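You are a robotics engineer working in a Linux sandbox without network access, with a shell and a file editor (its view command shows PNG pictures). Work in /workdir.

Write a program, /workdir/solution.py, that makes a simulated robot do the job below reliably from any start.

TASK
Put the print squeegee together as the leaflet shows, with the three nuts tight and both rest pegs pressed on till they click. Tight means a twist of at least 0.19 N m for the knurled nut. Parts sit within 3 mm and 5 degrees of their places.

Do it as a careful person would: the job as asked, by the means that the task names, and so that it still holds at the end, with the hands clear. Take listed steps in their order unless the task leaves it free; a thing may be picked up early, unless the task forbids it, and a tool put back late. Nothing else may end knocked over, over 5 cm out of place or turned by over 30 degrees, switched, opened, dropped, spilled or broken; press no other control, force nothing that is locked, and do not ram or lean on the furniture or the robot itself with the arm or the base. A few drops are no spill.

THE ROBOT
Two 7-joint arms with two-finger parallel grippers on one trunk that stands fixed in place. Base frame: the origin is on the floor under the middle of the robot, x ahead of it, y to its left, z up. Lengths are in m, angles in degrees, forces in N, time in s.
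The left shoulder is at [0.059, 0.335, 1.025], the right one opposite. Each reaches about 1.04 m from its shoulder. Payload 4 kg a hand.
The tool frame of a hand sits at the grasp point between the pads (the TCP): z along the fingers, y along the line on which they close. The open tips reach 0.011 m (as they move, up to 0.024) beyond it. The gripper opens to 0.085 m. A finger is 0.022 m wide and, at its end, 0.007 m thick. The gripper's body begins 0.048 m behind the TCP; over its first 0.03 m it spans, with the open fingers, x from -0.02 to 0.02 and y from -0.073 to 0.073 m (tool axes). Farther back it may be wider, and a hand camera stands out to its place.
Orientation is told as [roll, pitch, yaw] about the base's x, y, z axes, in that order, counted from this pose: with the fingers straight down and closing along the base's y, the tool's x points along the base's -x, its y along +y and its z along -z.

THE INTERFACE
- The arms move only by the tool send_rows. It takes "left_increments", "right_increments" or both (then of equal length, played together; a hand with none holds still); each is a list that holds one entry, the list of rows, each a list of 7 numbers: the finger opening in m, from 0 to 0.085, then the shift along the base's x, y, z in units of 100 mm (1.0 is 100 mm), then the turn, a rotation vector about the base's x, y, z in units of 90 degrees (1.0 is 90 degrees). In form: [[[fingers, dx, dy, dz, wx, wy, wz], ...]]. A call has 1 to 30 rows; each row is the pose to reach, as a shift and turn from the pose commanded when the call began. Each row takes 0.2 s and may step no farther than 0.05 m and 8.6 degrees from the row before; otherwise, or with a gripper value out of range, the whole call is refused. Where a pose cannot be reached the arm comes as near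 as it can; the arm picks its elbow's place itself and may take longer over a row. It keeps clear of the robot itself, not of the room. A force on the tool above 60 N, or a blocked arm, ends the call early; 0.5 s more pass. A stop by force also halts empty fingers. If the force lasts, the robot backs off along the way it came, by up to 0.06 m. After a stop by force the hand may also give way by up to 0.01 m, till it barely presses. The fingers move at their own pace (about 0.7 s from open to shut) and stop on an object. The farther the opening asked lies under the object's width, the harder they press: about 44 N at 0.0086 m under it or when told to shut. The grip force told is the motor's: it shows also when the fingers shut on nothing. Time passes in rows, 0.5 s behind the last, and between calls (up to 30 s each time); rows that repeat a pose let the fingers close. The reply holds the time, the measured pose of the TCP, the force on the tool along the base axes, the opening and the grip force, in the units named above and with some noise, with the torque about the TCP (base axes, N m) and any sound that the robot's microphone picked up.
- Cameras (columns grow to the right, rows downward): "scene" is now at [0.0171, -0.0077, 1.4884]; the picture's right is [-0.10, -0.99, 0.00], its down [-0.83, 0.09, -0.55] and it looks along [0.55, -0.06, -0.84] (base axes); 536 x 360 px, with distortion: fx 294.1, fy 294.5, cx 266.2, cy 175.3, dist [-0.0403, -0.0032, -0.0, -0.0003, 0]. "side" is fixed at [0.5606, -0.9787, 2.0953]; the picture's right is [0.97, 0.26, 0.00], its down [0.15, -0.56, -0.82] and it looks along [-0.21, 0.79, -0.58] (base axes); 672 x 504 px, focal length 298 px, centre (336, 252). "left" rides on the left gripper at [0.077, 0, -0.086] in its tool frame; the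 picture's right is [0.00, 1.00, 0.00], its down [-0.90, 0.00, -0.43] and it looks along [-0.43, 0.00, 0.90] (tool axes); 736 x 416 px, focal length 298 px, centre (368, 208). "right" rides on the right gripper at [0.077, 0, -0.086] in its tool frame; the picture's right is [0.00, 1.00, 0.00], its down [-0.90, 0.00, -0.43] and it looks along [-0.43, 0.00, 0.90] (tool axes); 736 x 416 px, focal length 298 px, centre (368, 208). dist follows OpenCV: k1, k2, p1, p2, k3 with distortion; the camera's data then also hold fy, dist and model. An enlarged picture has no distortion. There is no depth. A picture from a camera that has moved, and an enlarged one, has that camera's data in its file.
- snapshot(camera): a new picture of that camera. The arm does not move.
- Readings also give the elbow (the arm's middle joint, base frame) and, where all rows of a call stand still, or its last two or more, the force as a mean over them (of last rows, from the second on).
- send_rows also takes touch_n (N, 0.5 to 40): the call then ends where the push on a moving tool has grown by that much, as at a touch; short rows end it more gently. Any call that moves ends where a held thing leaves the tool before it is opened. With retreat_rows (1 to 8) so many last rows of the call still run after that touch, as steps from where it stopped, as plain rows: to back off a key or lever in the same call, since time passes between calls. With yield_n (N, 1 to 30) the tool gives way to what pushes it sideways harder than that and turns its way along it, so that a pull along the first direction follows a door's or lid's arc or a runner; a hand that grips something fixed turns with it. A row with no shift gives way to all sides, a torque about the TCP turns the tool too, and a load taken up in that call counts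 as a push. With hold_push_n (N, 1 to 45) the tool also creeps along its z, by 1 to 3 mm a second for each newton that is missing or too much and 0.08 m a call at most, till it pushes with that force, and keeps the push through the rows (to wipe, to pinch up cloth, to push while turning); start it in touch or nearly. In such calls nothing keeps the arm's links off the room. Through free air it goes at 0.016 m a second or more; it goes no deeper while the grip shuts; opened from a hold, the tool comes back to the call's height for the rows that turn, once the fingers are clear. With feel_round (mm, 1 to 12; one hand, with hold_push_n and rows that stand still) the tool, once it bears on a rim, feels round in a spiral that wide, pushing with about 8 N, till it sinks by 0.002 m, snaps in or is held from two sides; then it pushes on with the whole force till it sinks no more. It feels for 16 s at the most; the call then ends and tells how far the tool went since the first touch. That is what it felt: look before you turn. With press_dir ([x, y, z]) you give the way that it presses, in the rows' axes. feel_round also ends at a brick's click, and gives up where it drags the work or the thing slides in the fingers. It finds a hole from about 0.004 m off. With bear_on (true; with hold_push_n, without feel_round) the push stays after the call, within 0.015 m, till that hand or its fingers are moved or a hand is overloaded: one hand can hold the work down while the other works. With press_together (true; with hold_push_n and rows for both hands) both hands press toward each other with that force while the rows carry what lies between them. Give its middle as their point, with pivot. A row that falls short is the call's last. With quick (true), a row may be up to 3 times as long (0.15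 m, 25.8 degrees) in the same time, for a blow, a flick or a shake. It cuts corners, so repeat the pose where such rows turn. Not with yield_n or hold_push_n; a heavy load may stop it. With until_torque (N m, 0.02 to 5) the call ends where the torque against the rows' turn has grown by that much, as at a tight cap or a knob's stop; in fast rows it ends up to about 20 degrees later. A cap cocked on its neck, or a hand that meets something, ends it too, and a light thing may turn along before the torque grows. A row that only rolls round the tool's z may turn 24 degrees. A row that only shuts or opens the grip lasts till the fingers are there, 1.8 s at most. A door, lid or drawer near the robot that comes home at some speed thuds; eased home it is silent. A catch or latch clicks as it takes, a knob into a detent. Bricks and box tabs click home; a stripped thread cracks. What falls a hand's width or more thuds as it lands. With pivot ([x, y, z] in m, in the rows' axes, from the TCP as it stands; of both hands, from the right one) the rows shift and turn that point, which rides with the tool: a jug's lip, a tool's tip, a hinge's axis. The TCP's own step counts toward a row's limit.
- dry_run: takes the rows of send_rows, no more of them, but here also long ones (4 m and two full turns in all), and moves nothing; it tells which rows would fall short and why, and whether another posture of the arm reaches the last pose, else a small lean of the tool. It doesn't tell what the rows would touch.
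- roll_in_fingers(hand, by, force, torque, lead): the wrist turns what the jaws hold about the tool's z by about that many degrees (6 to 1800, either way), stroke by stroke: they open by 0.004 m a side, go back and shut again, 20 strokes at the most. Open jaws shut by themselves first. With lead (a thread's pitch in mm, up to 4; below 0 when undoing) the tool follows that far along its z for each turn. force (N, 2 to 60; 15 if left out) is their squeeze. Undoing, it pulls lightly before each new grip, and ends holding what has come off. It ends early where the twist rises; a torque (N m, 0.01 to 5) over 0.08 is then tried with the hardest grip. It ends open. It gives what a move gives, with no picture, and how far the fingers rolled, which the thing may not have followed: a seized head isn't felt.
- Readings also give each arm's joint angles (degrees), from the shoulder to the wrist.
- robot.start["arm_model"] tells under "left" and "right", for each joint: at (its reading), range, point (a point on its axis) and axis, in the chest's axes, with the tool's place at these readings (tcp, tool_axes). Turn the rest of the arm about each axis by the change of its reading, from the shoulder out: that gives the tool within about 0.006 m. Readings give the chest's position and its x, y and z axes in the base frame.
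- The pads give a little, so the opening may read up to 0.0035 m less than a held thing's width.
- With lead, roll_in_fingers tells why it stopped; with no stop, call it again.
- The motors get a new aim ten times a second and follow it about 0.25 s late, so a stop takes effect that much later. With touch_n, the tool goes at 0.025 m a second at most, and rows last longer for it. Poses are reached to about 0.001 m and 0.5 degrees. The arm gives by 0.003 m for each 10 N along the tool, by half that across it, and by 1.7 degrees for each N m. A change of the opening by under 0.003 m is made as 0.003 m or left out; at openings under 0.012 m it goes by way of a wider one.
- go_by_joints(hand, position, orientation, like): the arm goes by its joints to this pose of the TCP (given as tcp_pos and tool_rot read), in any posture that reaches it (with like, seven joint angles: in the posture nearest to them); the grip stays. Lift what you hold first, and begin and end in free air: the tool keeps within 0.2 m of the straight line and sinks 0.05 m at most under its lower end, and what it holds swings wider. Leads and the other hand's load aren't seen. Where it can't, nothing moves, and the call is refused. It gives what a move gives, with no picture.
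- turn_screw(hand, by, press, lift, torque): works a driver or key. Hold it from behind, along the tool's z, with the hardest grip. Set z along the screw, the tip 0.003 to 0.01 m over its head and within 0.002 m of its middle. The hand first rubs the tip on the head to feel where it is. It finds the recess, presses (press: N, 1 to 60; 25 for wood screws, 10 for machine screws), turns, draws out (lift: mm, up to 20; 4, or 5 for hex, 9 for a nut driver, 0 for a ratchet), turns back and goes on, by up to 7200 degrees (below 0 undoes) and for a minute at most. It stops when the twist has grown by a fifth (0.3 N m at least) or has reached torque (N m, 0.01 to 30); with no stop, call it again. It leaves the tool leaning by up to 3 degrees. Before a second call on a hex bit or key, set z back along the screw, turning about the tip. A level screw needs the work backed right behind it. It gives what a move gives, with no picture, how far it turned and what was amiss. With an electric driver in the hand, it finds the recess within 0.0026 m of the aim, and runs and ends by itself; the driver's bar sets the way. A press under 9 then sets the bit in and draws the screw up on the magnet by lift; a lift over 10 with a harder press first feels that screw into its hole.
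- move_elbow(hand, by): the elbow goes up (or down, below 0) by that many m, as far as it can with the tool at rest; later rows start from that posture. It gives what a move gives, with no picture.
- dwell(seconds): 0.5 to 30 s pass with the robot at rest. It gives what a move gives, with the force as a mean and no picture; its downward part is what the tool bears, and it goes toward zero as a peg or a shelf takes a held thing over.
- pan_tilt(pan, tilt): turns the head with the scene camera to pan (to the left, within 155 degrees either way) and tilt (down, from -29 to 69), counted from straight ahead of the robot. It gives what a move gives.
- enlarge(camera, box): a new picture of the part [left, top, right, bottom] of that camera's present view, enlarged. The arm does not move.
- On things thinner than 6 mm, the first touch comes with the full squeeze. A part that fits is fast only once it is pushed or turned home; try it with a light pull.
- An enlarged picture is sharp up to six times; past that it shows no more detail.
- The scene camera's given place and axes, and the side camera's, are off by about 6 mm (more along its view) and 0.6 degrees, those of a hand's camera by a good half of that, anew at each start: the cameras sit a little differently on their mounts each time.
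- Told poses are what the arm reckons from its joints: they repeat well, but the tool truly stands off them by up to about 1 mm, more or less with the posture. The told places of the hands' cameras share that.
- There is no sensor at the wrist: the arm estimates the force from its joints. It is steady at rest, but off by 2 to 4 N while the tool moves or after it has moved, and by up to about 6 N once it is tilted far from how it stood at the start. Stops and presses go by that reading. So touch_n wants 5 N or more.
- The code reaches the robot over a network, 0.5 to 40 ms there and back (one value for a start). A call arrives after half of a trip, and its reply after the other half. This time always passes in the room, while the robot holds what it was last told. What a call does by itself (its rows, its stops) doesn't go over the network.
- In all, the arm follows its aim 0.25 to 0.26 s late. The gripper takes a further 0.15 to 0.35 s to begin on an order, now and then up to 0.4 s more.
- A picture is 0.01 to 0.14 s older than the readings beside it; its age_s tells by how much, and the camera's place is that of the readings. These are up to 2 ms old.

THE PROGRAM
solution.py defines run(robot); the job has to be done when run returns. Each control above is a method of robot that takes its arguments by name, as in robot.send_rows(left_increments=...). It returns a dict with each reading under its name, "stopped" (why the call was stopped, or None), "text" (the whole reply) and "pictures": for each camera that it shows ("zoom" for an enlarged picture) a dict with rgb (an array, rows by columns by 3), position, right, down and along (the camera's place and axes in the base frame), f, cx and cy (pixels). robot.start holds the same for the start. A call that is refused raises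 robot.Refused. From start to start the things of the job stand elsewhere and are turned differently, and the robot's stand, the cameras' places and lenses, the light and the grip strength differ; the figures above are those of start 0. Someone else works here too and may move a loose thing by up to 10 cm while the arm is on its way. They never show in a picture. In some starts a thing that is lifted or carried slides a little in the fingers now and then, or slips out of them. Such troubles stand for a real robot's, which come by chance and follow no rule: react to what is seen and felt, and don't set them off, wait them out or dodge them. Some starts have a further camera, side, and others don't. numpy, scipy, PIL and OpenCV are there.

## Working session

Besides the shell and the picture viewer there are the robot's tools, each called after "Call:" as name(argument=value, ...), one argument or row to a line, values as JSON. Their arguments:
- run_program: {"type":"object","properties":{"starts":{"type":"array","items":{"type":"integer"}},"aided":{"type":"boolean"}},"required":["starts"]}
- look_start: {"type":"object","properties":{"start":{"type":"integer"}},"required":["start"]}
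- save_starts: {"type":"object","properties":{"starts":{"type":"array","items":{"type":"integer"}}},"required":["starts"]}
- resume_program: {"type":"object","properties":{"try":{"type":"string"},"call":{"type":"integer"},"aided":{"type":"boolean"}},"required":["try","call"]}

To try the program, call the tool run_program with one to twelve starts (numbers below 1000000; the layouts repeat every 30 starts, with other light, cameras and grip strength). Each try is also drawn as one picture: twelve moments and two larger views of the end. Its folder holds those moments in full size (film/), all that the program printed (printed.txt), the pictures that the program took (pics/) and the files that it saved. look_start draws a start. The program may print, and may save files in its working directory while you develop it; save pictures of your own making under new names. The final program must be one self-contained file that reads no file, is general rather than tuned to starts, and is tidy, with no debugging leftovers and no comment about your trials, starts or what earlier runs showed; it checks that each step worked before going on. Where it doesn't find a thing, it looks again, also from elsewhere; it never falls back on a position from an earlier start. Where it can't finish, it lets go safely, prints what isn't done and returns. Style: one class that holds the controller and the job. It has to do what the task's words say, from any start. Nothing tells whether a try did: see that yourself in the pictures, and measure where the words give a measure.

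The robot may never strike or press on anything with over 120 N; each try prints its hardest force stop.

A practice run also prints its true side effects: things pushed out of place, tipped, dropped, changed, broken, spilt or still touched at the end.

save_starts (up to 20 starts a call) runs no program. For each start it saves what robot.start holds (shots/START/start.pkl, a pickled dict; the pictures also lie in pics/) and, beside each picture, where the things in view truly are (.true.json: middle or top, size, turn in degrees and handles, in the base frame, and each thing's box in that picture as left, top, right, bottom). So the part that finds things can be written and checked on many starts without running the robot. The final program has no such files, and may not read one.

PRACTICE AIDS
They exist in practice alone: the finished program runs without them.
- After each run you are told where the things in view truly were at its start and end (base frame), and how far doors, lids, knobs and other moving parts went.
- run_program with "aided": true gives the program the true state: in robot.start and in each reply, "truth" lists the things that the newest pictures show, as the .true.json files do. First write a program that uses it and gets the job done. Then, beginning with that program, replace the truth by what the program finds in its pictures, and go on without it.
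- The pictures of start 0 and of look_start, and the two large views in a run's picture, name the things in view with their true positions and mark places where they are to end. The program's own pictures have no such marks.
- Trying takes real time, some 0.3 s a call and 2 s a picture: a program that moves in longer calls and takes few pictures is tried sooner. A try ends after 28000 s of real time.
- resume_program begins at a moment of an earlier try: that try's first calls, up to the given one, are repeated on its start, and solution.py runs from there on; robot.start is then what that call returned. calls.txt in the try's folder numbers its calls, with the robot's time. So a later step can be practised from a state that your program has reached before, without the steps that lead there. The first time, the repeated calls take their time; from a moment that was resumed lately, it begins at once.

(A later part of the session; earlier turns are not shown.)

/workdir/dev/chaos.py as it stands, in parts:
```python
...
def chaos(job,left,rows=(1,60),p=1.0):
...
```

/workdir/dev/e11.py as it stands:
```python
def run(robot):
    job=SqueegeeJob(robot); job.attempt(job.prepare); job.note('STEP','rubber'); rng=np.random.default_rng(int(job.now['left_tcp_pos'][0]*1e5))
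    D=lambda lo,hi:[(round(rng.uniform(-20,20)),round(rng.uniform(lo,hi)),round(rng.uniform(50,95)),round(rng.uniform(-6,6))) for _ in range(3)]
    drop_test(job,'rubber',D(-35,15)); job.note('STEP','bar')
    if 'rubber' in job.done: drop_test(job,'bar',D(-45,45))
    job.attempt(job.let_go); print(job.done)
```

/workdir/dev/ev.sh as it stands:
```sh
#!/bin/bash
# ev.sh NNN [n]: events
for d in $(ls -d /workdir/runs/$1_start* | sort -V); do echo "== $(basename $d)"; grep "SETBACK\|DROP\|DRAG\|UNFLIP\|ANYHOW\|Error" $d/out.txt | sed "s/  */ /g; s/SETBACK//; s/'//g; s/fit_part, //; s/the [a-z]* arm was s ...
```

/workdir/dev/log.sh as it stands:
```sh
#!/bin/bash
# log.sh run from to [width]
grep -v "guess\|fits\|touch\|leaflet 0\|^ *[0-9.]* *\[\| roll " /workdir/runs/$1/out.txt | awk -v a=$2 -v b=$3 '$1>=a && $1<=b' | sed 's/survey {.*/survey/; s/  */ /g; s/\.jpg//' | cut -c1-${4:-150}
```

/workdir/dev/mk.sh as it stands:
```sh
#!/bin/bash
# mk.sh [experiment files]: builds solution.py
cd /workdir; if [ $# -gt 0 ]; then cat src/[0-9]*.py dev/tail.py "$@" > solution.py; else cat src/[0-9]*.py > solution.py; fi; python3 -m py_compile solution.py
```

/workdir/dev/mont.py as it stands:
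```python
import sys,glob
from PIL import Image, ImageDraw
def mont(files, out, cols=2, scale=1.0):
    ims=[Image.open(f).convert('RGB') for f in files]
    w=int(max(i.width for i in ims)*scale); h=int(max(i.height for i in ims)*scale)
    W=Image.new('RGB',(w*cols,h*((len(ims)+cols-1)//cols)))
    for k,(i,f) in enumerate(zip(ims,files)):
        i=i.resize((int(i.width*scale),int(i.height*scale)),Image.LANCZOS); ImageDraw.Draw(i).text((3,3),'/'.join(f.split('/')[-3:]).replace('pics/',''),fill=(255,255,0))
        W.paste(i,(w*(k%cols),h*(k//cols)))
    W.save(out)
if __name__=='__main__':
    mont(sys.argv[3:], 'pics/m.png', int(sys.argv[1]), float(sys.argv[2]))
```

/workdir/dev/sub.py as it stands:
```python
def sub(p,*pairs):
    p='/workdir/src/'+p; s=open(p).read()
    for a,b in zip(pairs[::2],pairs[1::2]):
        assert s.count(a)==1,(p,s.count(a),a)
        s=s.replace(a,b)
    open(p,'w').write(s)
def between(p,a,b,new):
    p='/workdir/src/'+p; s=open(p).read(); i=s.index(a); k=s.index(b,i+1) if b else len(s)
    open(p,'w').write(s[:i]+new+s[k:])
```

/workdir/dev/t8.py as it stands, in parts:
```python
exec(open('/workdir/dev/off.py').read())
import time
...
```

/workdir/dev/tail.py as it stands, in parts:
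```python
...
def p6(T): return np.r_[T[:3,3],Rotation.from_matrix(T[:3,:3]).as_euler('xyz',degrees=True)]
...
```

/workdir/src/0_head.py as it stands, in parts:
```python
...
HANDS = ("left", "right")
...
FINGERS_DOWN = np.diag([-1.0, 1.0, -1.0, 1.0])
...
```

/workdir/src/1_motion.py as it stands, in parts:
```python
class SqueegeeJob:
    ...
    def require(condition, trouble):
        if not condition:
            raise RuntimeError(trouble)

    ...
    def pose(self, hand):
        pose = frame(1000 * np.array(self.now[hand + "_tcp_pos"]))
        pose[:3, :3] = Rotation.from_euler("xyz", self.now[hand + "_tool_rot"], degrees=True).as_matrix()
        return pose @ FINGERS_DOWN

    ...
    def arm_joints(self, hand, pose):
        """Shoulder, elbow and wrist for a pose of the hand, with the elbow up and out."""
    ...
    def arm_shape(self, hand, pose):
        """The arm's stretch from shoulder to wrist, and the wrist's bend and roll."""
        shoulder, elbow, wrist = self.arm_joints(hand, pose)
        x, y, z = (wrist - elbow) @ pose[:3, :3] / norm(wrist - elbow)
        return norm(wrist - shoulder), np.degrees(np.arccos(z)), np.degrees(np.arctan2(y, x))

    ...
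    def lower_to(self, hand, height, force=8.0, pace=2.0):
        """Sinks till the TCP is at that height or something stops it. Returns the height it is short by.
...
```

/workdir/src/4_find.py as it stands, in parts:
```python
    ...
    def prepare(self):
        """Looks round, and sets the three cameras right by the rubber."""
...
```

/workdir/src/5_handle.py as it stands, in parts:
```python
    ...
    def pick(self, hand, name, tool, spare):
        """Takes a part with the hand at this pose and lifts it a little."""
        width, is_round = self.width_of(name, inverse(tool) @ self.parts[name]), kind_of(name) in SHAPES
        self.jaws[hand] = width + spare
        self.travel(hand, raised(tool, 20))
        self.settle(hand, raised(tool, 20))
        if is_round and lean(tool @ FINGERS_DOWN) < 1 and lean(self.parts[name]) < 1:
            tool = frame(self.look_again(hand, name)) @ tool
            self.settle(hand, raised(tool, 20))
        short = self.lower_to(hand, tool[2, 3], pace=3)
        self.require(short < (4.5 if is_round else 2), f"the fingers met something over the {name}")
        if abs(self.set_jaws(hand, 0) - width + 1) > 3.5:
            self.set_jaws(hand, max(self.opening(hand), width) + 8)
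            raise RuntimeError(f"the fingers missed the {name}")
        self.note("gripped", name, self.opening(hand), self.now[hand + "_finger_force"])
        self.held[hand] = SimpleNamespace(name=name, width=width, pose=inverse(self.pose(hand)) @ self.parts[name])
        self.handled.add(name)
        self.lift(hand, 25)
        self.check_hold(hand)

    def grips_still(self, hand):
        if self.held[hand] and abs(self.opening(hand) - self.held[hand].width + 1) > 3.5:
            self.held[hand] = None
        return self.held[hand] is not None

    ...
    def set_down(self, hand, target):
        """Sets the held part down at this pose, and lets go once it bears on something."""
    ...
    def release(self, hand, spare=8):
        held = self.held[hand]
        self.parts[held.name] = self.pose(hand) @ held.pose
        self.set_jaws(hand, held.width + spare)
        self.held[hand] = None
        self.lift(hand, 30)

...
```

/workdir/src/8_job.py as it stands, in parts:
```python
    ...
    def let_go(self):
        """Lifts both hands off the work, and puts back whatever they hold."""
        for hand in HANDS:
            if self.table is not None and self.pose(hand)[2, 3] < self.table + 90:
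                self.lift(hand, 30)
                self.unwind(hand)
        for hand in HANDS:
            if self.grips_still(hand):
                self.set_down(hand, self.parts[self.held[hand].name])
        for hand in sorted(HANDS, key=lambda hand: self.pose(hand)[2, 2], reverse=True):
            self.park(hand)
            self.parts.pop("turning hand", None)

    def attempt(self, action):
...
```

Call:
run_program(
  starts=[2,5],
)

```text
start 2: the program ran to its end; ended at 491 s after 294 calls; force stops 0; side effects: none; picture: runs/030_start2/film.png
truly, at the start (base frame, m): squeegee handle middle [0.576, -0.034, 0.757], turned -38.0 degrees; squeegee rubber middle [0.504, -0.155, 0.756], turned -54.0 degrees; clamp bar middle [0.7, -0.011, 0.755], turned -42.0 degrees; knurled nut middle [0.671, -0.332, 0.747], turned 102.0 degrees; knurled nut middle [0.711, -0.226, 0.747], turned 81.0 degrees; knurled nut middle [0.836, -0.189, 0.747], turned 103.0 degrees; rest peg middle [0.462, 0.137, 0.749], turned -138.0 degrees; rest peg middle [0.382, 0.031, 0.749], turned 149.0 degrees; leaflet middle [0.807, 0.114, 0.873], turned -44.0 degrees; batten rest middle [0.504, -0.155, 0.746], turned -54.0 degrees; batten rest middle [0.7, -0.011, 0.746], turned -42.0 degrees
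truly, at the end (base frame, m): squeegee handle middle [0.576, -0.034, 0.757], turned -38.0 degrees; squeegee rubber middle [0.557, -0.059, 0.752], turned -38.0 degrees; clamp bar middle [0.564, -0.05, 0.76], turned -38.0 degrees; knurled nut middle [0.671, -0.332, 0.747], turned 102.0 degrees; knurled nut middle [0.711, -0.226, 0.747], turned 81.0 degrees; knurled nut middle [0.836, -0.189, 0.747], turned 103.0 degrees; rest peg middle [0.462, 0.137, 0.749], turned -138.0 degrees; rest peg middle [0.382, 0.031, 0.749], turned 149.0 degrees; wired breadboard middle [0.71, 0.619, 0.91], turned -33.0 degrees; wire reel middle [0.657, 0.757, 0.914], turned -45.0 degrees; motor plug middle [0.689, -0.423, 0.746], turned 45.0 degrees; motor plug middle [0.737, -0.426, 0.746], turned 45.0 degrees; motor plug middle [0.733, -0.379, 0.746], turned 45.0 degrees; batten rest middle [0.504, -0.155, 0.746], turned -54.0 degrees; wire reel middle [0.838, 0.536, 0.914], turned -45.0 degrees; motor plug middle [0.78, -0.383, 0.746], turned 45.0 degrees
{'bar', 'rubber'}

start 5: the program ran to its end; ended at 679 s after 382 calls; force stops 0; side effects: none; picture: runs/030_start5/film.png
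truly, at the start (base frame, m): squeegee handle middle [0.59, -0.017, 0.757], turned -42.0 degrees; squeegee rubber middle [0.505, -0.096, 0.756], turned -41.0 degrees; clamp bar middle [0.632, 0.079, 0.755], turned -48.0 degrees; knurled nut middle [0.709, -0.187, 0.747], turned 113.0 degrees; knurled nut middle [0.886, -0.097, 0.747], turned 98.0 degrees; knurled nut middle [0.749, -0.126, 0.747], turned 67.0 degrees; rest peg middle [0.514, 0.201, 0.749], turned 78.0 degrees; rest peg middle [0.498, 0.26, 0.749], turned -113.0 degrees; batten rest middle [0.505, -0.096, 0.746], turned -41.0 degrees; leaflet middle [0.74, 0.216, 0.873], turned -42.0 degrees; batten rest middle [0.632, 0.079, 0.746], turned -48.0 degrees; motor plug middle [0.733, -0.308, 0.746], turned 45.0 degrees; motor plug middle [0.689, -0.352, 0.746], turned 45.0 degrees; motor plug middle [0.777, -0.265, 0.746], turned 45.0 degrees; motor plug middle [0.737, -0.356, 0.746], turned 45.0 degrees; motor plug middle [0.78, -0.312, 0.746], turned 45.0 degrees
truly, at the end (base frame, m): squeegee handle middle [0.6, -0.006, 0.757], turned -39.0 degrees; squeegee rubber middle [0.58, -0.03, 0.752], turned -39.0 degrees; clamp bar middle [0.587, -0.023, 0.76], turned -39.0 degrees; knurled nut middle [0.709, -0.187, 0.747], turned 113.0 degrees; knurled nut middle [0.886, -0.097, 0.747], turned 98.0 degrees; knurled nut middle [0.749, -0.126, 0.747], turned 67.0 degrees; rest peg middle [0.514, 0.201, 0.749], turned 78.0 degrees; rest peg middle [0.498, 0.26, 0.749], turned -113.0 degrees; wired breadboard middle [0.71, 0.69, 0.91], turned -33.0 degrees; motor plug middle [0.689, -0.352, 0.746], turned 45.0 degrees; motor plug middle [0.737, -0.356, 0.746], turned 45.0 degrees; motor plug middle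 [0.733, -0.308, 0.746], turned 45.0 degrees; wire reel middle [0.838, 0.606, 0.914], turned -45.0 degrees
{'rubber', 'bar'}
```

```bash
cd /workdir && dev/ev.sh 030 24
```

```text
== 030_start2
 144.8 DROP rubber [0, -6, 60, -5]
 187.2 DROP rubber [-18, -5, 77, -2]
 232.2 DROP rubber [6, -17, 95, 1]
 307.5 DROP bar [5, 45, 58, 1]
 331.8 DRAG bar left [17.14 22.14 0. ] 4.71
 349.8  the fingers had no room round the bar [fit_part]
 385.4 DROP bar [6, 36, 88, -1]
 425.5 DROP bar [-12, -30, 69, -3]
== 030_start5
 147.1 DROP rubber [13, -11, 88, 2]
 185.9  the rubber slipped out of the fingers [fit_plate, lay2, pick, check_hold]
 225.8 DROP rubber [10, -15, 89, 4]
 250.9 DRAG rubber left [-17.44 -21.9 -0. ] 37.65
 268.3  the fingers had no room round the rubber [fit_part]
 308.4 DROP rubber [-6, -33, 90, -5]
 333.6 DRAG rubber left [19.64 19.95 0. ] 17.31
 347.3  the fingers had no room round the rubber [fit_part]
 371.0 DRAG rubber left [-18.43 -21.08 -0. ] 15.57
 389.6  the fingers had no room round the rubber [fit_part]
 475.2 DROP bar [-1, -42, 94, 4]
 517.7  the fingers met something over the bar [fit_plate, lay2, pick]
 560.1 DROP bar [-14, 21, 50, -3]
 609.6 DROP bar [-15, -21, 64, -3]
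```

```bash
cd /workdir && (dev/log.sh 030_start5 168 186 140; dev/log.sh 030_start5 330 372 140; dev/log.sh 030_start5 498 518 140) | grep -v "survey\|inspect_handle" | sed 's/change \[[^]]*\]//' ; cd runs/030_start5; python3 - <<'EOF'
import re,subprocess
L=[l.split() for l in open('out.txt')]
def near(t,k): return min((abs(float(l[0])-t),l[1]) for l in L if len(l)>1 and l[1].startswith('v') and k in l[1])[1]
fs=[near(t,k) for t,k in((172,'rubber'),(333,'rubber'),(371,'rubber'),(395,'rubber'),(502,'bar'),(512,'bar'))]
subprocess.run(['python3','dev/mont.py','3','0.55']+['runs/030_start5/'+f for f in fs],cwd='/workdir')
EOF
```

```text
 173.3 v12_inspect_rubber match 0.99  at [568.04 -53.27 755.76 11.39 0.23 -42.63]
 179.0 v13_inspect_rubber match 1.00  at [568.12 -53.6 755.72 11.22 -0.06 -42.6 ]
 184.8 gripped rubber 50.2 22.6
 185.9 SETBACK the rubber slipped out of the fingers ['fit_part', 'fit_plate', 'lay2', 'pick', 'check_hold']
 333.6 v33_inspect_rubber match 0.93  at [548.22 -53.87 752.34 -17.31 0.15 -44.55]
 333.6 DRAG rubber left [19.64 19.95 0. ] 17.31
 347.3 SETBACK the fingers had no room round the rubber ['fit_part']
 359.8 v34_inspect_rubber match 0.97  at [547.98 -41.25 771.44 -18.99 2.18 -39.39]
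 363.4 v35_inspect_bar match 1.00  at [630.18 79. 759.15 0. 0. 131.84]
 371.0 v37_inspect_rubber match 0.90  at [562.84 -40.63 752.34 -15.57 -0.3 -41.17]
 371.0 DRAG rubber left [-18.43 -21.08 -0. ] 15.57
 500.2 v51_inspect_bar match 1.00  at [541.93 -75.47 746.9 0.18 0.14 134.98]
 512.0 v52_inspect_bar match 1.00  at [541.94 -75.68 747.26 -0.24 -0.27 134.94]
 517.7 SETBACK the fingers met something over the bar ['fit_part', 'fit_plate', 'lay2', 'pick']
```

View /workdir/pics/m.png

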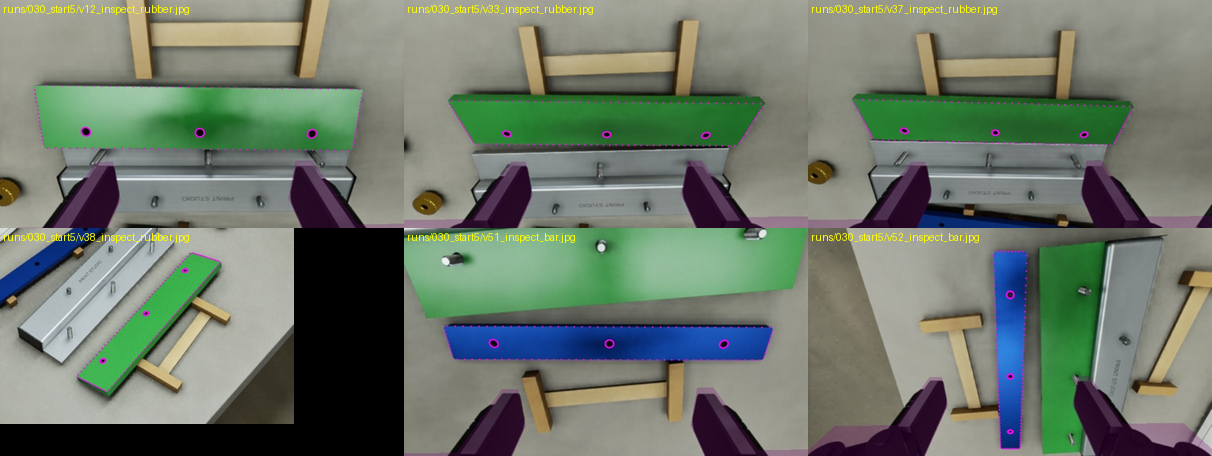

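```bash
cd /workdir && cat > /tmp/ed.py <<'EOF'
import sys; sys.path.insert(0,'/workdir/dev')
from sub import *
sub('5_handle.py','''        short = self.lower_to(hand, tool[2, 3], pace=3)
        self.require(short < (4.5 if is_round else 2), f"the fingers met something over the {name}")
''','''        if self.lower_to(hand, tool[2, 3], pace=3) > (4.5 if is_round else 2):
            self.unreached.append((hand, tool))
            raise RuntimeError(f"the fingers met something over the {name}")
''')
EOF
python3 /tmp/ed.py; cat > dev/e12.py <<'EOF'
SALT=1
def run(robot):
    job=SqueegeeJob(robot); chaos(job,{'nut':4,'peg':3},(3,50),0.6); job.run()
EOF
dev/mk.sh dev/chaos.py dev/e12.py
```

```text
(no output)
```

Call:
run_program(
  starts=[7,8,9,10],
)

```text
start 7: the program ran to its end; ended at 1597 s after 679 calls; force stops 0; side effects: none; picture: runs/031_start7/film.png
truly, at the start (base frame, m): squeegee handle middle [0.577, -0.082, 0.757], turned -56.0 degrees; squeegee rubber middle [0.507, -0.161, 0.756], turned -45.0 degrees; clamp bar middle [0.676, 0.019, 0.755], turned -54.0 degrees; knurled nut middle [0.734, -0.162, 0.747], turned 36.0 degrees; knurled nut middle [0.792, -0.155, 0.747], turned -38.0 degrees; knurled nut middle [0.688, -0.275, 0.747], turned 121.0 degrees; rest peg middle [0.421, 0.075, 0.749], turned -162.0 degrees; rest peg middle [0.484, 0.118, 0.749], turned -16.0 degrees; batten rest middle [0.507, -0.161, 0.746], turned -45.0 degrees; motor plug middle [0.689, -0.423, 0.746], turned 45.0 degrees; motor plug middle [0.733, -0.379, 0.746], turned 45.0 degrees; motor plug middle [0.777, -0.335, 0.746], turned 45.0 degrees; motor plug middle [0.737, -0.426, 0.746], turned 45.0 degrees; batten rest middle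 [0.676, 0.019, 0.746], turned -54.0 degrees; motor plug middle [0.78, -0.383, 0.746], turned 45.0 degrees
truly, at the end (base frame, m): squeegee handle middle [0.578, -0.082, 0.757], turned -57.0 degrees; squeegee rubber middle [0.55, -0.099, 0.752], turned -57.0 degrees; clamp bar middle [0.56, -0.093, 0.76], turned -57.0 degrees; knurled nut middle [0.511, -0.018, 0.771], turned 72.0 degrees; knurled nut middle [0.609, -0.169, 0.771], turned -106.0 degrees; knurled nut middle [0.56, -0.093, 0.771], turned 143.0 degrees; rest peg middle [0.616, -0.111, 0.776], turned 69.0 degrees; rest peg middle [0.567, -0.035, 0.776], turned 83.0 degrees; wired breadboard middle [0.71, 0.619, 0.91], turned -33.0 degrees; wire reel middle [0.657, 0.757, 0.914], turned -45.0 degrees; motor plug middle [0.689, -0.423, 0.746], turned 45.0 degrees; motor plug middle [0.737, -0.426, 0.746], turned 45.0 degrees; motor plug middle [0.733, -0.379, 0.746], turned 45.0 degrees; batten rest middle [0.506, -0.162, 0.746], turned -45.0 degrees; wire reel middle [0.838, 0.536, 0.914], turned -45.0 degrees; motor plug middle [0.78, -0.383, 0.746], turned 45.0 degrees
The squeegee is put together.

start 8: the program ran to its end; ended at 1383 s after 627 calls; force stops 1, the hardest at 60 N; side effects: sq handle is still touched; sq foot1 is still touched; picture: runs/031_start8/film.png
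truly, at the start (base frame, m): squeegee handle middle [0.656, -0.185, 0.757], turned -42.0 degrees; squeegee rubber middle [0.544, -0.286, 0.756], turned -51.0 degrees; clamp bar middle [0.67, -0.057, 0.755], turned -47.0 degrees; knurled nut middle [0.898, -0.299, 0.747], turned -93.0 degrees; knurled nut middle [0.668, -0.303, 0.747], turned 142.0 degrees; knurled nut middle [0.842, -0.282, 0.747], turned -104.0 degrees; rest peg middle [0.488, -0.058, 0.749], turned 111.0 degrees; rest peg middle [0.432, -0.126, 0.749], turned 119.0 degrees; batten rest middle [0.544, -0.286, 0.746], turned -51.0 degrees; motor plug middle [0.725, -0.529, 0.746], turned 45.0 degrees; motor plug middle [0.768, -0.485, 0.746], turned 45.0 degrees; motor plug middle [0.772, -0.532, 0.746], turned 45.0 degrees; motor plug middle [0.812, -0.441, 0.746], turned 45.0 degrees; motor plug middle [0.816, -0.489, 0.746], turned 45.0 degrees; batten rest middle [0.67, -0.057, 0.746], turned -47.0 degrees; leaflet middle [0.823, 0.038, 0.873], turned -41.0 degrees
truly, at the end (base frame, m): squeegee handle middle [0.489, -0.151, 0.757], turned -2.0 degrees; squeegee rubber middle [0.488, -0.183, 0.752], turned -2.0 degrees; clamp bar middle [0.489, -0.172, 0.76], turned -2.0 degrees; knurled nut middle [0.578, -0.175, 0.771], turned -103.0 degrees; knurled nut middle [0.398, -0.169, 0.771], turned 151.0 degrees; knurled nut middle [0.488, -0.172, 0.771], turned -136.0 degrees; rest peg middle [0.488, -0.058, 0.749], turned 111.0 degrees; rest peg middle [0.445, -0.133, 0.776], turned 43.0 degrees; batten rest middle [0.543, -0.286, 0.746], turned -51.0 degrees; batten rest middle [0.669, -0.057, 0.746], turned -47.0 degrees; wire reel middle [0.693, 0.651, 0.914], turned -45.0 degrees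; wired breadboard middle [0.746, 0.513, 0.91], turned -33.0 degrees; leaflet middle [0.823, 0.038, 0.873], turned -41.0 degrees
Not done: peg at -45 mm, peg at +45 mm

start 9: the program ran to its end; ended at 1418 s after 559 calls; force stops 0; side effects: none; picture: runs/031_start9/film.png
truly, at the start (base frame, m): squeegee handle middle [0.622, 0.074, 0.757], turned -44.0 degrees; squeegee rubber middle [0.485, -0.012, 0.756], turned -47.0 degrees; clamp bar middle [0.756, 0.092, 0.755], turned -46.0 degrees; knurled nut middle [0.78, -0.096, 0.747], turned -168.0 degrees; knurled nut middle [0.643, -0.203, 0.747], turned 132.0 degrees; knurled nut middle [0.687, -0.144, 0.747], turned 89.0 degrees; rest peg middle [0.624, -0.069, 0.749], turned -131.0 degrees; rest peg middle [0.596, 0.239, 0.749], turned -125.0 degrees; batten rest middle [0.485, -0.012, 0.746], turned -47.0 degrees; motor plug middle [0.725, -0.317, 0.746], turned 45.0 degrees; motor plug middle [0.768, -0.273, 0.746], turned 45.0 degrees; motor plug middle [0.772, -0.32, 0.746], turned 45.0 degrees; leaflet middle [0.83, 0.25, 0.873], turned -47.0 degrees; motor plug middle [0.812, -0.229, 0.746], turned 45.0 degrees; motor plug middle [0.816, -0.277, 0.746], turned 45.0 degrees; batten rest middle [0.756, 0.092, 0.746], turned -46.0 degrees
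truly, at the end (base frame, m): squeegee handle middle [0.623, 0.076, 0.757], turned -45.0 degrees; squeegee rubber middle [0.601, 0.053, 0.752], turned -46.0 degrees; clamp bar middle [0.608, 0.061, 0.76], turned -45.0 degrees; knurled nut middle [0.671, -0.003, 0.771], turned 130.0 degrees; knurled nut middle [0.608, 0.061, 0.771], turned 66.0 degrees; knurled nut middle [0.545, 0.125, 0.771], turned 84.0 degrees; rest peg middle [0.667, 0.056, 0.776], turned 5.0 degrees; rest peg middle [0.603, 0.12, 0.776], turned -45.0 degrees; wired breadboard middle [0.746, 0.725, 0.91], turned -33.0 degrees; motor plug middle [0.725, -0.317, 0.746], turned 45.0 degrees
The squeegee is put together.

start 10: the program ran to its end; ended at 1322 s after 524 calls; force stops 0; side effects: none; picture: runs/031_start10/film.png
truly, at the start (base frame, m): squeegee handle middle [0.604, -0.09, 0.757], turned -33.0 degrees; squeegee rubber middle [0.453, -0.124, 0.756], turned -44.0 degrees; clamp bar middle [0.69, -0.014, 0.755], turned -34.0 degrees; knurled nut middle [0.828, -0.13, 0.747], turned 24.0 degrees; knurled nut middle [0.667, -0.329, 0.747], turned -67.0 degrees; knurled nut middle [0.585, -0.229, 0.747], turned -68.0 degrees; rest peg middle [0.561, 0.092, 0.749], turned 1.0 degrees; rest peg middle [0.504, 0.118, 0.749], turned 162.0 degrees; leaflet middle [0.757, 0.158, 0.873], turned -49.0 degrees; batten rest middle [0.453, -0.124, 0.746], turned -44.0 degrees; batten rest middle [0.69, -0.014, 0.746], turned -34.0 degrees; motor plug middle [0.689, -0.423, 0.746], turned 45.0 degrees; motor plug middle [0.733, -0.379, 0.746], turned 45.0 degrees; motor plug middle [0.777, -0.335, 0.746], turned 45.0 degrees; motor plug middle [0.737, -0.426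, 0.746], turned 45.0 degrees
truly, at the end (base frame, m): squeegee handle middle [0.607, -0.089, 0.757], turned -34.0 degrees; squeegee rubber middle [0.589, -0.115, 0.752], turned -33.0 degrees; clamp bar middle [0.595, -0.106, 0.76], turned -33.0 degrees; knurled nut middle [0.67, -0.156, 0.771], turned -38.0 degrees; knurled nut middle [0.595, -0.106, 0.771], turned -137.0 degrees; knurled nut middle [0.52, -0.057, 0.771], turned -72.0 degrees; rest peg middle [0.653, -0.1, 0.776], turned 156.0 degrees; rest peg middle [0.579, -0.05, 0.776], turned -161.0 degrees; wired breadboard middle [0.71, 0.619, 0.91], turned -33.0 degrees; wire reel middle [0.657, 0.757, 0.914], turned -45.0 degrees; motor plug middle [0.689, -0.423, 0.746], turned 45.0 degrees; motor plug middle [0.737, -0.426, 0.746], turned 45.0 degrees; motor plug middle [0.733, -0.379, 0.746], turned 45.0 degrees; wire reel middle [0.838, 0.536, 0.914], turned -45.0 degrees; batten rest middle [0.453, -0.123, 0.746], turned -44.0 degrees; motor plug middle [0.78, -0.383, 0.746], turned 45.0 degrees
The squeegee is put together.
```

```bash
cd /workdir && dev/ev.sh 031 24
```

```text
== 031_start7
 494.9 DROP nut 3 [-29.24 32.89 64.16 -0.08 0.02 161.12]
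 516.2 ANYHOW 2.99 0.0
 525.1 ANYHOW 2.96 0.0
 537.6 DROP nut 2 [-65.05 -0.45 58.29 -0.01 -0. 48.94]
 570.2  the nut 2 is not where it was seen [fit_nut, start_nut, take_upright, inspect_round]
 609.1 ANYHOW 2.97 0.0
 890.7 DROP nut 1 [-175.68 -96.39 13.06 -0.08 0.2 101.45]
1238.1 DROP peg 2 [-44. 38.29 27.26 -0.31 -0.1 101.59]
1291.8 DROP peg 2 [-174.96 -95.83 21.5 -0. -0.1 61.53]
1361.9 DROP peg 2 [-93.9 -12.58 57.84 -0.1 0.03 85.03]
== 031_start8
 138.4  the right arm does not reach its aim [fit_plate, lay_plate, pick]
 325.6 DROP nut 2 [-90.33 -0.13 34.24 0.12 0. 161.67]
 382.5 DROP nut 2 [-89.5 0.36 34.44 -0.3 -0.34 162.22]
 419.0  the nut 2 is not where it was seen [fit_nut, start_nut, take_upright, inspect_round]
1288.3 DROP peg 2 [-45.14 37.98 23.76 0.6 -0.02 -2.27]
1301.0  the right arm does not reach its aim [again, let_go, set_down]
== 031_start9
 720.5 DROP nut 3 [-26.2 -60.82 45.32 0.08 0.05 64.74]
 753.6 DROP nut 1 [ 28.88 -67.38 73.5 -0.2 0.07 101.77]
 793.9 ANYHOW 2.99 0.0
 803.2 DROP nut 1 [-54.12 -61.95 59.74 0.08 0.07 53.21]
 826.1 ANYHOW 3.04 176.69
 878.3 DROP nut 1 [-159.55 -99.88 23.11 -152.46 -89.9 158.24]
1145.2 DROP peg 2 [-166.34 -100.23 15.7 0.06 0.53 -74.52]
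1181.3 DROP peg 2 [-146.4 -94.02 48.3 -0.66 77.51 107.25]
1220.2 DROP peg 2 [-165.69 -100.73 11.46 0.06 0.46 -74.2 ]
== 031_start10
 714.1 DROP nut 2 [-173.93 30.68 59.33 -0.25 -0.09 56.77]
1029.0 DROP peg 1 [-195.03 85.55 23.73 -0.17 -0.13 33.59]
1066.8 DROP peg 1 [-212.9 0.94 12. -0.06 0.39 -86.06]
1098.0 DROP peg 1 [-205.28 22.7 35.44 -163.14 89.65 -84.17]
```

```bash
cd /workdir && dev/log.sh 031_start8 128 139 420 | tail -3; dev/log.sh 031_start8 1275 1312 330 | cut -c1-420; grep -c SETBACK runs/031_start8/out.txt; grep -i "force\|stop" runs/031_start8/calls.txt | head -3; grep -l "60 N\|force" runs/031_start8/*.txt
```

```text
 133.0 v07_inspect_rubber match 1.00 change [-0.36 1.02 -0.91 -0.01 0.16 -0.22] at [ 551.78 -277.79 759.46 0. 0.21 -50.67]
 138.4 SHORT [ 552.81 -296.4 792.6 -0. -0.21 129.33] [ 499.61 65.55 -102.46] [21.2, 76.5, 124.8, 107.7, -65.2, 117.4, -175.5] right hand would fall short: row 1 (row 1: joint 6, 7 at its end (1 is at the shoulder); short by 0.271 m and 138.0 degrees; another posture of the arm reaches the last pose)
 138.4 SETBACK the right arm does not reach its aim ['fit_part', 'fit_plate', 'lay_plate', 'pick']
1277.2 v79_hold_peg2 match 1.00 change [-0.05 -0.15 -0.04 0. 0.1 0. ] at [ 629.89 -140.03 783.14 0. 0.4 -134.9 ]
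1279.1 aim [ 0.36 0.11 0.14 -0.07 0.07 -0.1 ] hold [-0.08 -0.27 31.16] [607.29 74.38 -6.47] [14.8, 52.4, -7.0, 69.4, 6.5, 58.4, 22.5]
1285.3 on pin 4.29
1288.3 pushed -0.31 [0.2, -0.5, 8.6] snap
1288.3 DROP peg 2 [-45.14 37.98 23.76 0.6 -0.02 -2.27]
1291.6 SETBACK chaos ['fit_part', 'fit_peg', 'push_peg', 'lift']
1301.0 SHORT [ 443.88 -131.02 781.94 -0. -0.3 -90. ] [439.57 61.81 5.77] [15.5, 39.3, -17.5, 107.9, 19.4, 35.6, 44.9] every row is in reach
1301.0 SETBACK the right arm does not reach its aim ['again', 'let_go', 'set_down']
1307.3 SHORT [ 443.88 -131.02 781.94 -0. -0.3 -90. ] [439.57 61.81 5.77] [15.8, 39.4, -17.3, 107.6, 19.8, 36.0, 44.3] every row is in reach
1307.3 SETBACK the right arm does not reach its aim ['again', 'let_go', 'set_down']
21
```

```bash
cd /workdir && awk '$2>108 && $2<141' runs/031_start8/calls.txt | cut -c1-60 | tr '\n' ';'; dev/log.sh 031_start8 110 134 200 | grep -v "survey"; dev/log.sh 031_start8 139 200 200 | grep "plan\|UNFLIP\|draw"
```

```text
72 108.4 s send_rows;73 109.4 s dwell;74 109.5 s enlarge;75 113.2 s send_rows;76 114.3 s dwell;77 114.3 s enlarge;78 115.4 s dwell;79 115.4 s enlarge;80 116.6 s dwell;81 116.6 s enlarge;82 123.8 s dwell;83 123.8 s enlarge;84 125.0 s dwell;85 125.1 s enlarge;86 127.7 s dwell;87 127.7 s enlarge;88 130.4 s send_rows;89 131.2 s send_rows;90 131.9 s send_rows;91 133.0 s dwell;92 133.0 s enlarge;93 134.6 s send_rows;94 135.4 s send_rows;95 136.1 s send_rows;96 136.9 s send_rows;97 137.6 s send_rows;98 138.4 s send_rows;99 138.4 s dry_run;100 139.8 s send_rows;101 140.8 s dwell;102 140.9 s enlarge; 115.4 v03_inspect_rubber match 0.99 change [-0. 0. 0. 0. 0. -0.] at [ 548.46 -274.45 761.76 0.02 0.05 -50.45]
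 123.8 v04_inspect_rubber match 0.99 change [ 0. 0. 0. 0. 0. -0.] at [ 551.22 -278.72 760.37 0.02 0.05 -50.45]
 125.0 v05_inspect_bar match 0.96 change [-0. 0. 0. 0. 0. 0.] at [667.44 -55.73 759.63 0.01 0.02 -46.48]
 127.7 v06_inspect_handle match 0.98 change [ 0. 0. 0. -0. 0. -0.] at [ 641.07 -199.4 739.02 0. 0.06 -41.59]
 127.7 STEP rubber
 127.7 plan rubber right [ 15. -11. 13.19 0. 0. 180. ]
 133.0 v07_inspect_rubber match 1.00 change [-0.36 1.02 -0.91 -0.01 0.16 -0.22] at [ 551.78 -277.79 759.46 0. 0.21 -50.67]
 152.1 plan rubber right [ 15. -11. 13.19 0. 0. 180. ]
 176.8 plan rubber right [-15. -11. 13.19 0. 0. 0. ]
```

```bash
cd /workdir && cat >> dev/tail.py <<'EOF'
JL=open('joints.txt','w'); _ask=SqueegeeJob.ask
def ask(self,control,**a):
    r=_ask(self,control,**a)
    for h in HANDS:
        if h+'_increments' in a or a.get('hand')==h:
            T=self.pose(h); print('%.1f'%r['t'],h[0],*np.round(r[h+'_joint angles']).astype(int),'|',*p6(T@FINGERS_DOWN).round().astype(int),'|',*np.round(self.arm_shape(h,T)).astype(int),'|',*np.round(1000*np.array(r[h+'_elbow'])-self.arm_joints(h,T)[1]).astype(int),'|',len(a.get(h+'_increments',[[]])[0]),(r.get('stopped') or '')[:40],'SHORT' if 'short' in r['text'] else '',file=JL); JL.flush()
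    return r
SqueegeeJob.ask=ask
EOF
cat > /tmp/ed.py <<'EOF'
import sys; sys.path.insert(0,'/workdir/dev')
from sub import *
sub('8_job.py','''            if self.grips_still(hand):
                self.set_down(hand, self.parts[self.held[hand].name])
''','''            if self.grips_still(hand):
                self.attempt(partial(self.set_down, hand, self.parts[self.held[hand].name]))
            if self.grips_still(hand):
                self.lower_to(hand, self.table, 6, 4)
                self.release(hand)
''')
EOF
python3 /tmp/ed.py; cat > dev/e10.py <<'EOF'
def run(robot):
    job=SqueegeeJob(robot); job.prepare(); job.attempt(partial(job.fit_part,'rubber'))
EOF
dev/mk.sh dev/e10.py
```

```text
(no output)
```

Call:
run_program(
  starts=[8],
)

```text
start 8: the program ran to its end; ended at 137 s after 99 calls; force stops 0; side effects: none; picture: runs/032_start8/film.png
truly, at the start (base frame, m): squeegee handle middle [0.656, -0.185, 0.757], turned -42.0 degrees; squeegee rubber middle [0.544, -0.286, 0.756], turned -51.0 degrees; clamp bar middle [0.67, -0.057, 0.755], turned -47.0 degrees; knurled nut middle [0.898, -0.299, 0.747], turned -93.0 degrees; knurled nut middle [0.668, -0.303, 0.747], turned 142.0 degrees; knurled nut middle [0.842, -0.282, 0.747], turned -104.0 degrees; rest peg middle [0.488, -0.058, 0.749], turned 111.0 degrees; rest peg middle [0.432, -0.126, 0.749], turned 119.0 degrees; batten rest middle [0.544, -0.286, 0.746], turned -51.0 degrees; motor plug middle [0.725, -0.529, 0.746], turned 45.0 degrees; motor plug middle [0.768, -0.485, 0.746], turned 45.0 degrees; motor plug middle [0.772, -0.532, 0.746], turned 45.0 degrees; motor plug middle [0.812, -0.441, 0.746], turned 45.0 degrees; motor plug middle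 [0.816, -0.489, 0.746], turned 45.0 degrees; batten rest middle [0.67, -0.057, 0.746], turned -47.0 degrees; leaflet middle [0.823, 0.038, 0.873], turned -41.0 degrees
truly, at the end (base frame, m): squeegee handle middle [0.656, -0.185, 0.757], turned -42.0 degrees; squeegee rubber middle [0.544, -0.286, 0.756], turned -51.0 degrees; clamp bar middle [0.67, -0.057, 0.755], turned -47.0 degrees; knurled nut middle [0.668, -0.303, 0.747], turned 142.0 degrees; rest peg middle [0.488, -0.058, 0.749], turned 111.0 degrees; rest peg middle [0.432, -0.126, 0.749], turned 119.0 degrees; batten rest middle [0.544, -0.286, 0.746], turned -51.0 degrees; wire reel middle [0.693, 0.651, 0.914], turned -45.0 degrees; wired breadboard middle [0.746, 0.513, 0.91], turned -33.0 degrees; motor plug middle [0.725, -0.529, 0.746], turned 45.0 degrees; motor plug middle [0.768, -0.485, 0.746], turned 45.0 degrees; motor plug middle [0.772, -0.532, 0.746], turned 45.0 degrees; motor plug middle [0.812, -0.441, 0.746], turned 45.0 degrees; motor plug middle [0.816, -0.489, 0.746], turned 45.0 degrees
Setback: the right arm does not reach its aim
```

```bash
cd /workdir && awk '$1<136' runs/032_start8/joints.txt | cut -c1-110 | awk '{k=$2 $3 $4 $5 $6 $7 $8 $9; if(k!=p)print; p=k}' | head -48
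```

```text
1.0 l 18 22 -20 77 7 82 142 | 451 90 1064 0 0 0 | 577 95 -113 | -120 -91 69 | 2  
3.9 l -22 15 5 104 -2 61 138 | 410 500 970 0 0 70 | 460 79 -89 | 41 -232 92 | 12  
4.9 r 14 30 51 80 -24 81 -143 | 523 -468 1022 0 0 0 | 570 90 161 | 46 288 55 | 2  
7.6 r 28 43 94 105 -44 82 -175 | 410 -500 969 0 0 -70 | 461 79 89 | 201 409 -11 | 11  
25.7 l 35 54 -33 64 31 50 172 | 507 -220 875 0 -20 -60 | 624 61 -158 | -55 -31 54 | 20  
31.0 l 61 63 -10 38 28 73 109 | 470 -280 875 0 -20 0 | 700 86 -99 | -64 -22 48 | 9  
37.9 l 32 60 -20 47 -10 59 64 | 545 -241 888 0 30 80 | 677 62 -45 | -50 -44 50 | 14  
42.0 l 37 52 -12 64 -12 41 44 | 532 -240 888 0 30 100 | 627 50 -9 | -90 -72 72 | 4  
47.4 l 65 48 19 71 -11 33 -8 | 508 -255 889 0 30 140 | 605 59 58 | -185 -105 78 | 7  
51.3 l 76 55 34 62 -11 44 -35 | 500 -269 888 0 30 160 | 638 72 77 | -204 -98 56 | 4  
55.2 l 77 65 42 42 -12 65 -58 | 498 -283 887 0 30 180 | 693 84 86 | -158 -68 30 | 4  
61.5 l 50 62 33 42 -48 75 -105 | 554 -212 875 0 -20 -100 | 691 73 137 | -109 -115 38 | 14  
68.8 l 15 18 17 105 -2 60 68 | 443 336 948 0 -4 114 | 455 81 -16 | -69 -249 96 | 20  
70.7 l -40 17 -18 102 6 62 130 | 410 500 970 0 0 70 | 462 79 -89 | 26 -199 90 | 7  
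73.8 r 35 59 70 73 -47 96 -149 | 552 -287 894 0 15 0 | 598 92 143 | -25 346 -11 | 11  
78.3 r 62 39 80 129 -71 43 -117 | 474 -288 874 0 -20 0 | 339 58 96 | -86 452 39 | 7  
83.9 r 41 82 115 101 -76 117 -175 | 498 -307 881 0 5 -60 | 479 70 74 | 74 484 -212 | 19  SHORT
84.7 r 41 82 114 101 -76 117 -176 | 498 -306 881 0 5 -60 | 479 70 74 | 76 484 -211 | 10  SHORT
88.1 r 41 82 115 102 -76 117 -175 | 497 -306 881 0 5 -60 | 478 70 74 | 75 485 -211 | 6  SHORT
88.8 r 42 82 115 102 -76 117 -175 | 496 -306 880 0 5 -60 | 475 70 73 | 73 487 -214 | 6  SHORT
92.3 r 42 82 115 102 -76 117 -176 | 496 -306 880 0 5 -61 | 475 70 72 | 73 487 -214 | 18  SHORT
93.0 r 42 83 116 103 -77 117 -175 | 495 -307 880 1 4 -61 | 472 69 72 | 77 488 -218 | 18  SHORT
96.2 r 42 83 116 103 -77 117 -176 | 495 -307 880 1 4 -61 | 471 69 72 | 77 488 -218 | 17  SHORT
97.0 r 41 83 116 103 -76 117 -175 | 494 -308 880 1 4 -61 | 470 69 72 | 78 489 -218 | 17  SHORT
100.4 r 41 83 115 104 -76 118 -175 | 493 -309 880 1 5 -62 | 469 68 72 | 83 490 -216 | 20  SHORT
101.1 r 41 82 115 104 -76 118 -176 | 493 -310 880 1 5 -62 | 469 68 71 | 83 489 -217 | 11  SHORT
101.9 r 41 82 116 104 -77 117 -175 | 492 -310 880 1 5 -62 | 466 68 71 | 84 491 -218 | 20  SHORT
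102.6 r 41 82 116 104 -76 117 -175 | 491 -311 880 1 5 -63 | 464 68 70 | 85 492 -218 | 11  SHORT
106.6 r 41 83 116 105 -76 117 -176 | 490 -313 879 1 5 -63 | 463 68 70 | 87 493 -219 | 5  SHORT
107.4 r 41 83 116 105 -76 117 -175 | 489 -312 879 1 5 -63 | 461 67 70 | 87 493 -218 | 20  SHORT
108.1 r 41 83 116 105 -76 117 -176 | 489 -313 879 1 5 -64 | 461 67 69 | 88 493 -218 | 5  SHORT
112.6 r 24 62 114 105 -57 103 -159 | 409 -500 970 1 0 -70 | 460 79 89 | 291 417 -125 | 7  
128.8 r 21 76 124 105 -65 117 -175 | 429 -478 954 0 0 -90 | 459 77 64 | 296 414 -208 | 20  SHORT
129.5 r 21 76 124 106 -65 117 -176 | 428 -477 953 1 0 -90 | 457 77 64 | 299 414 -208 | 3  SHORT
130.3 r 21 76 124 106 -65 117 -175 | 427 -477 952 1 0 -90 | 455 76 64 | 299 414 -207 | 20  SHORT
132.9 r 21 76 124 106 -65 117 -176 | 427 -477 952 1 0 -91 | 455 76 63 | 300 415 -209 | 20  SHORT
134.4 r 21 76 124 107 -65 117 -176 | 424 -477 950 1 0 -91 | 450 75 62 | 304 416 -209 | 20  SHORT
135.9 r 21 76 124 108 -65 117 -176 | 423 -476 948 1 0 -92 | 448 75 62 | 304 416 -210 | 20  SHORT
```

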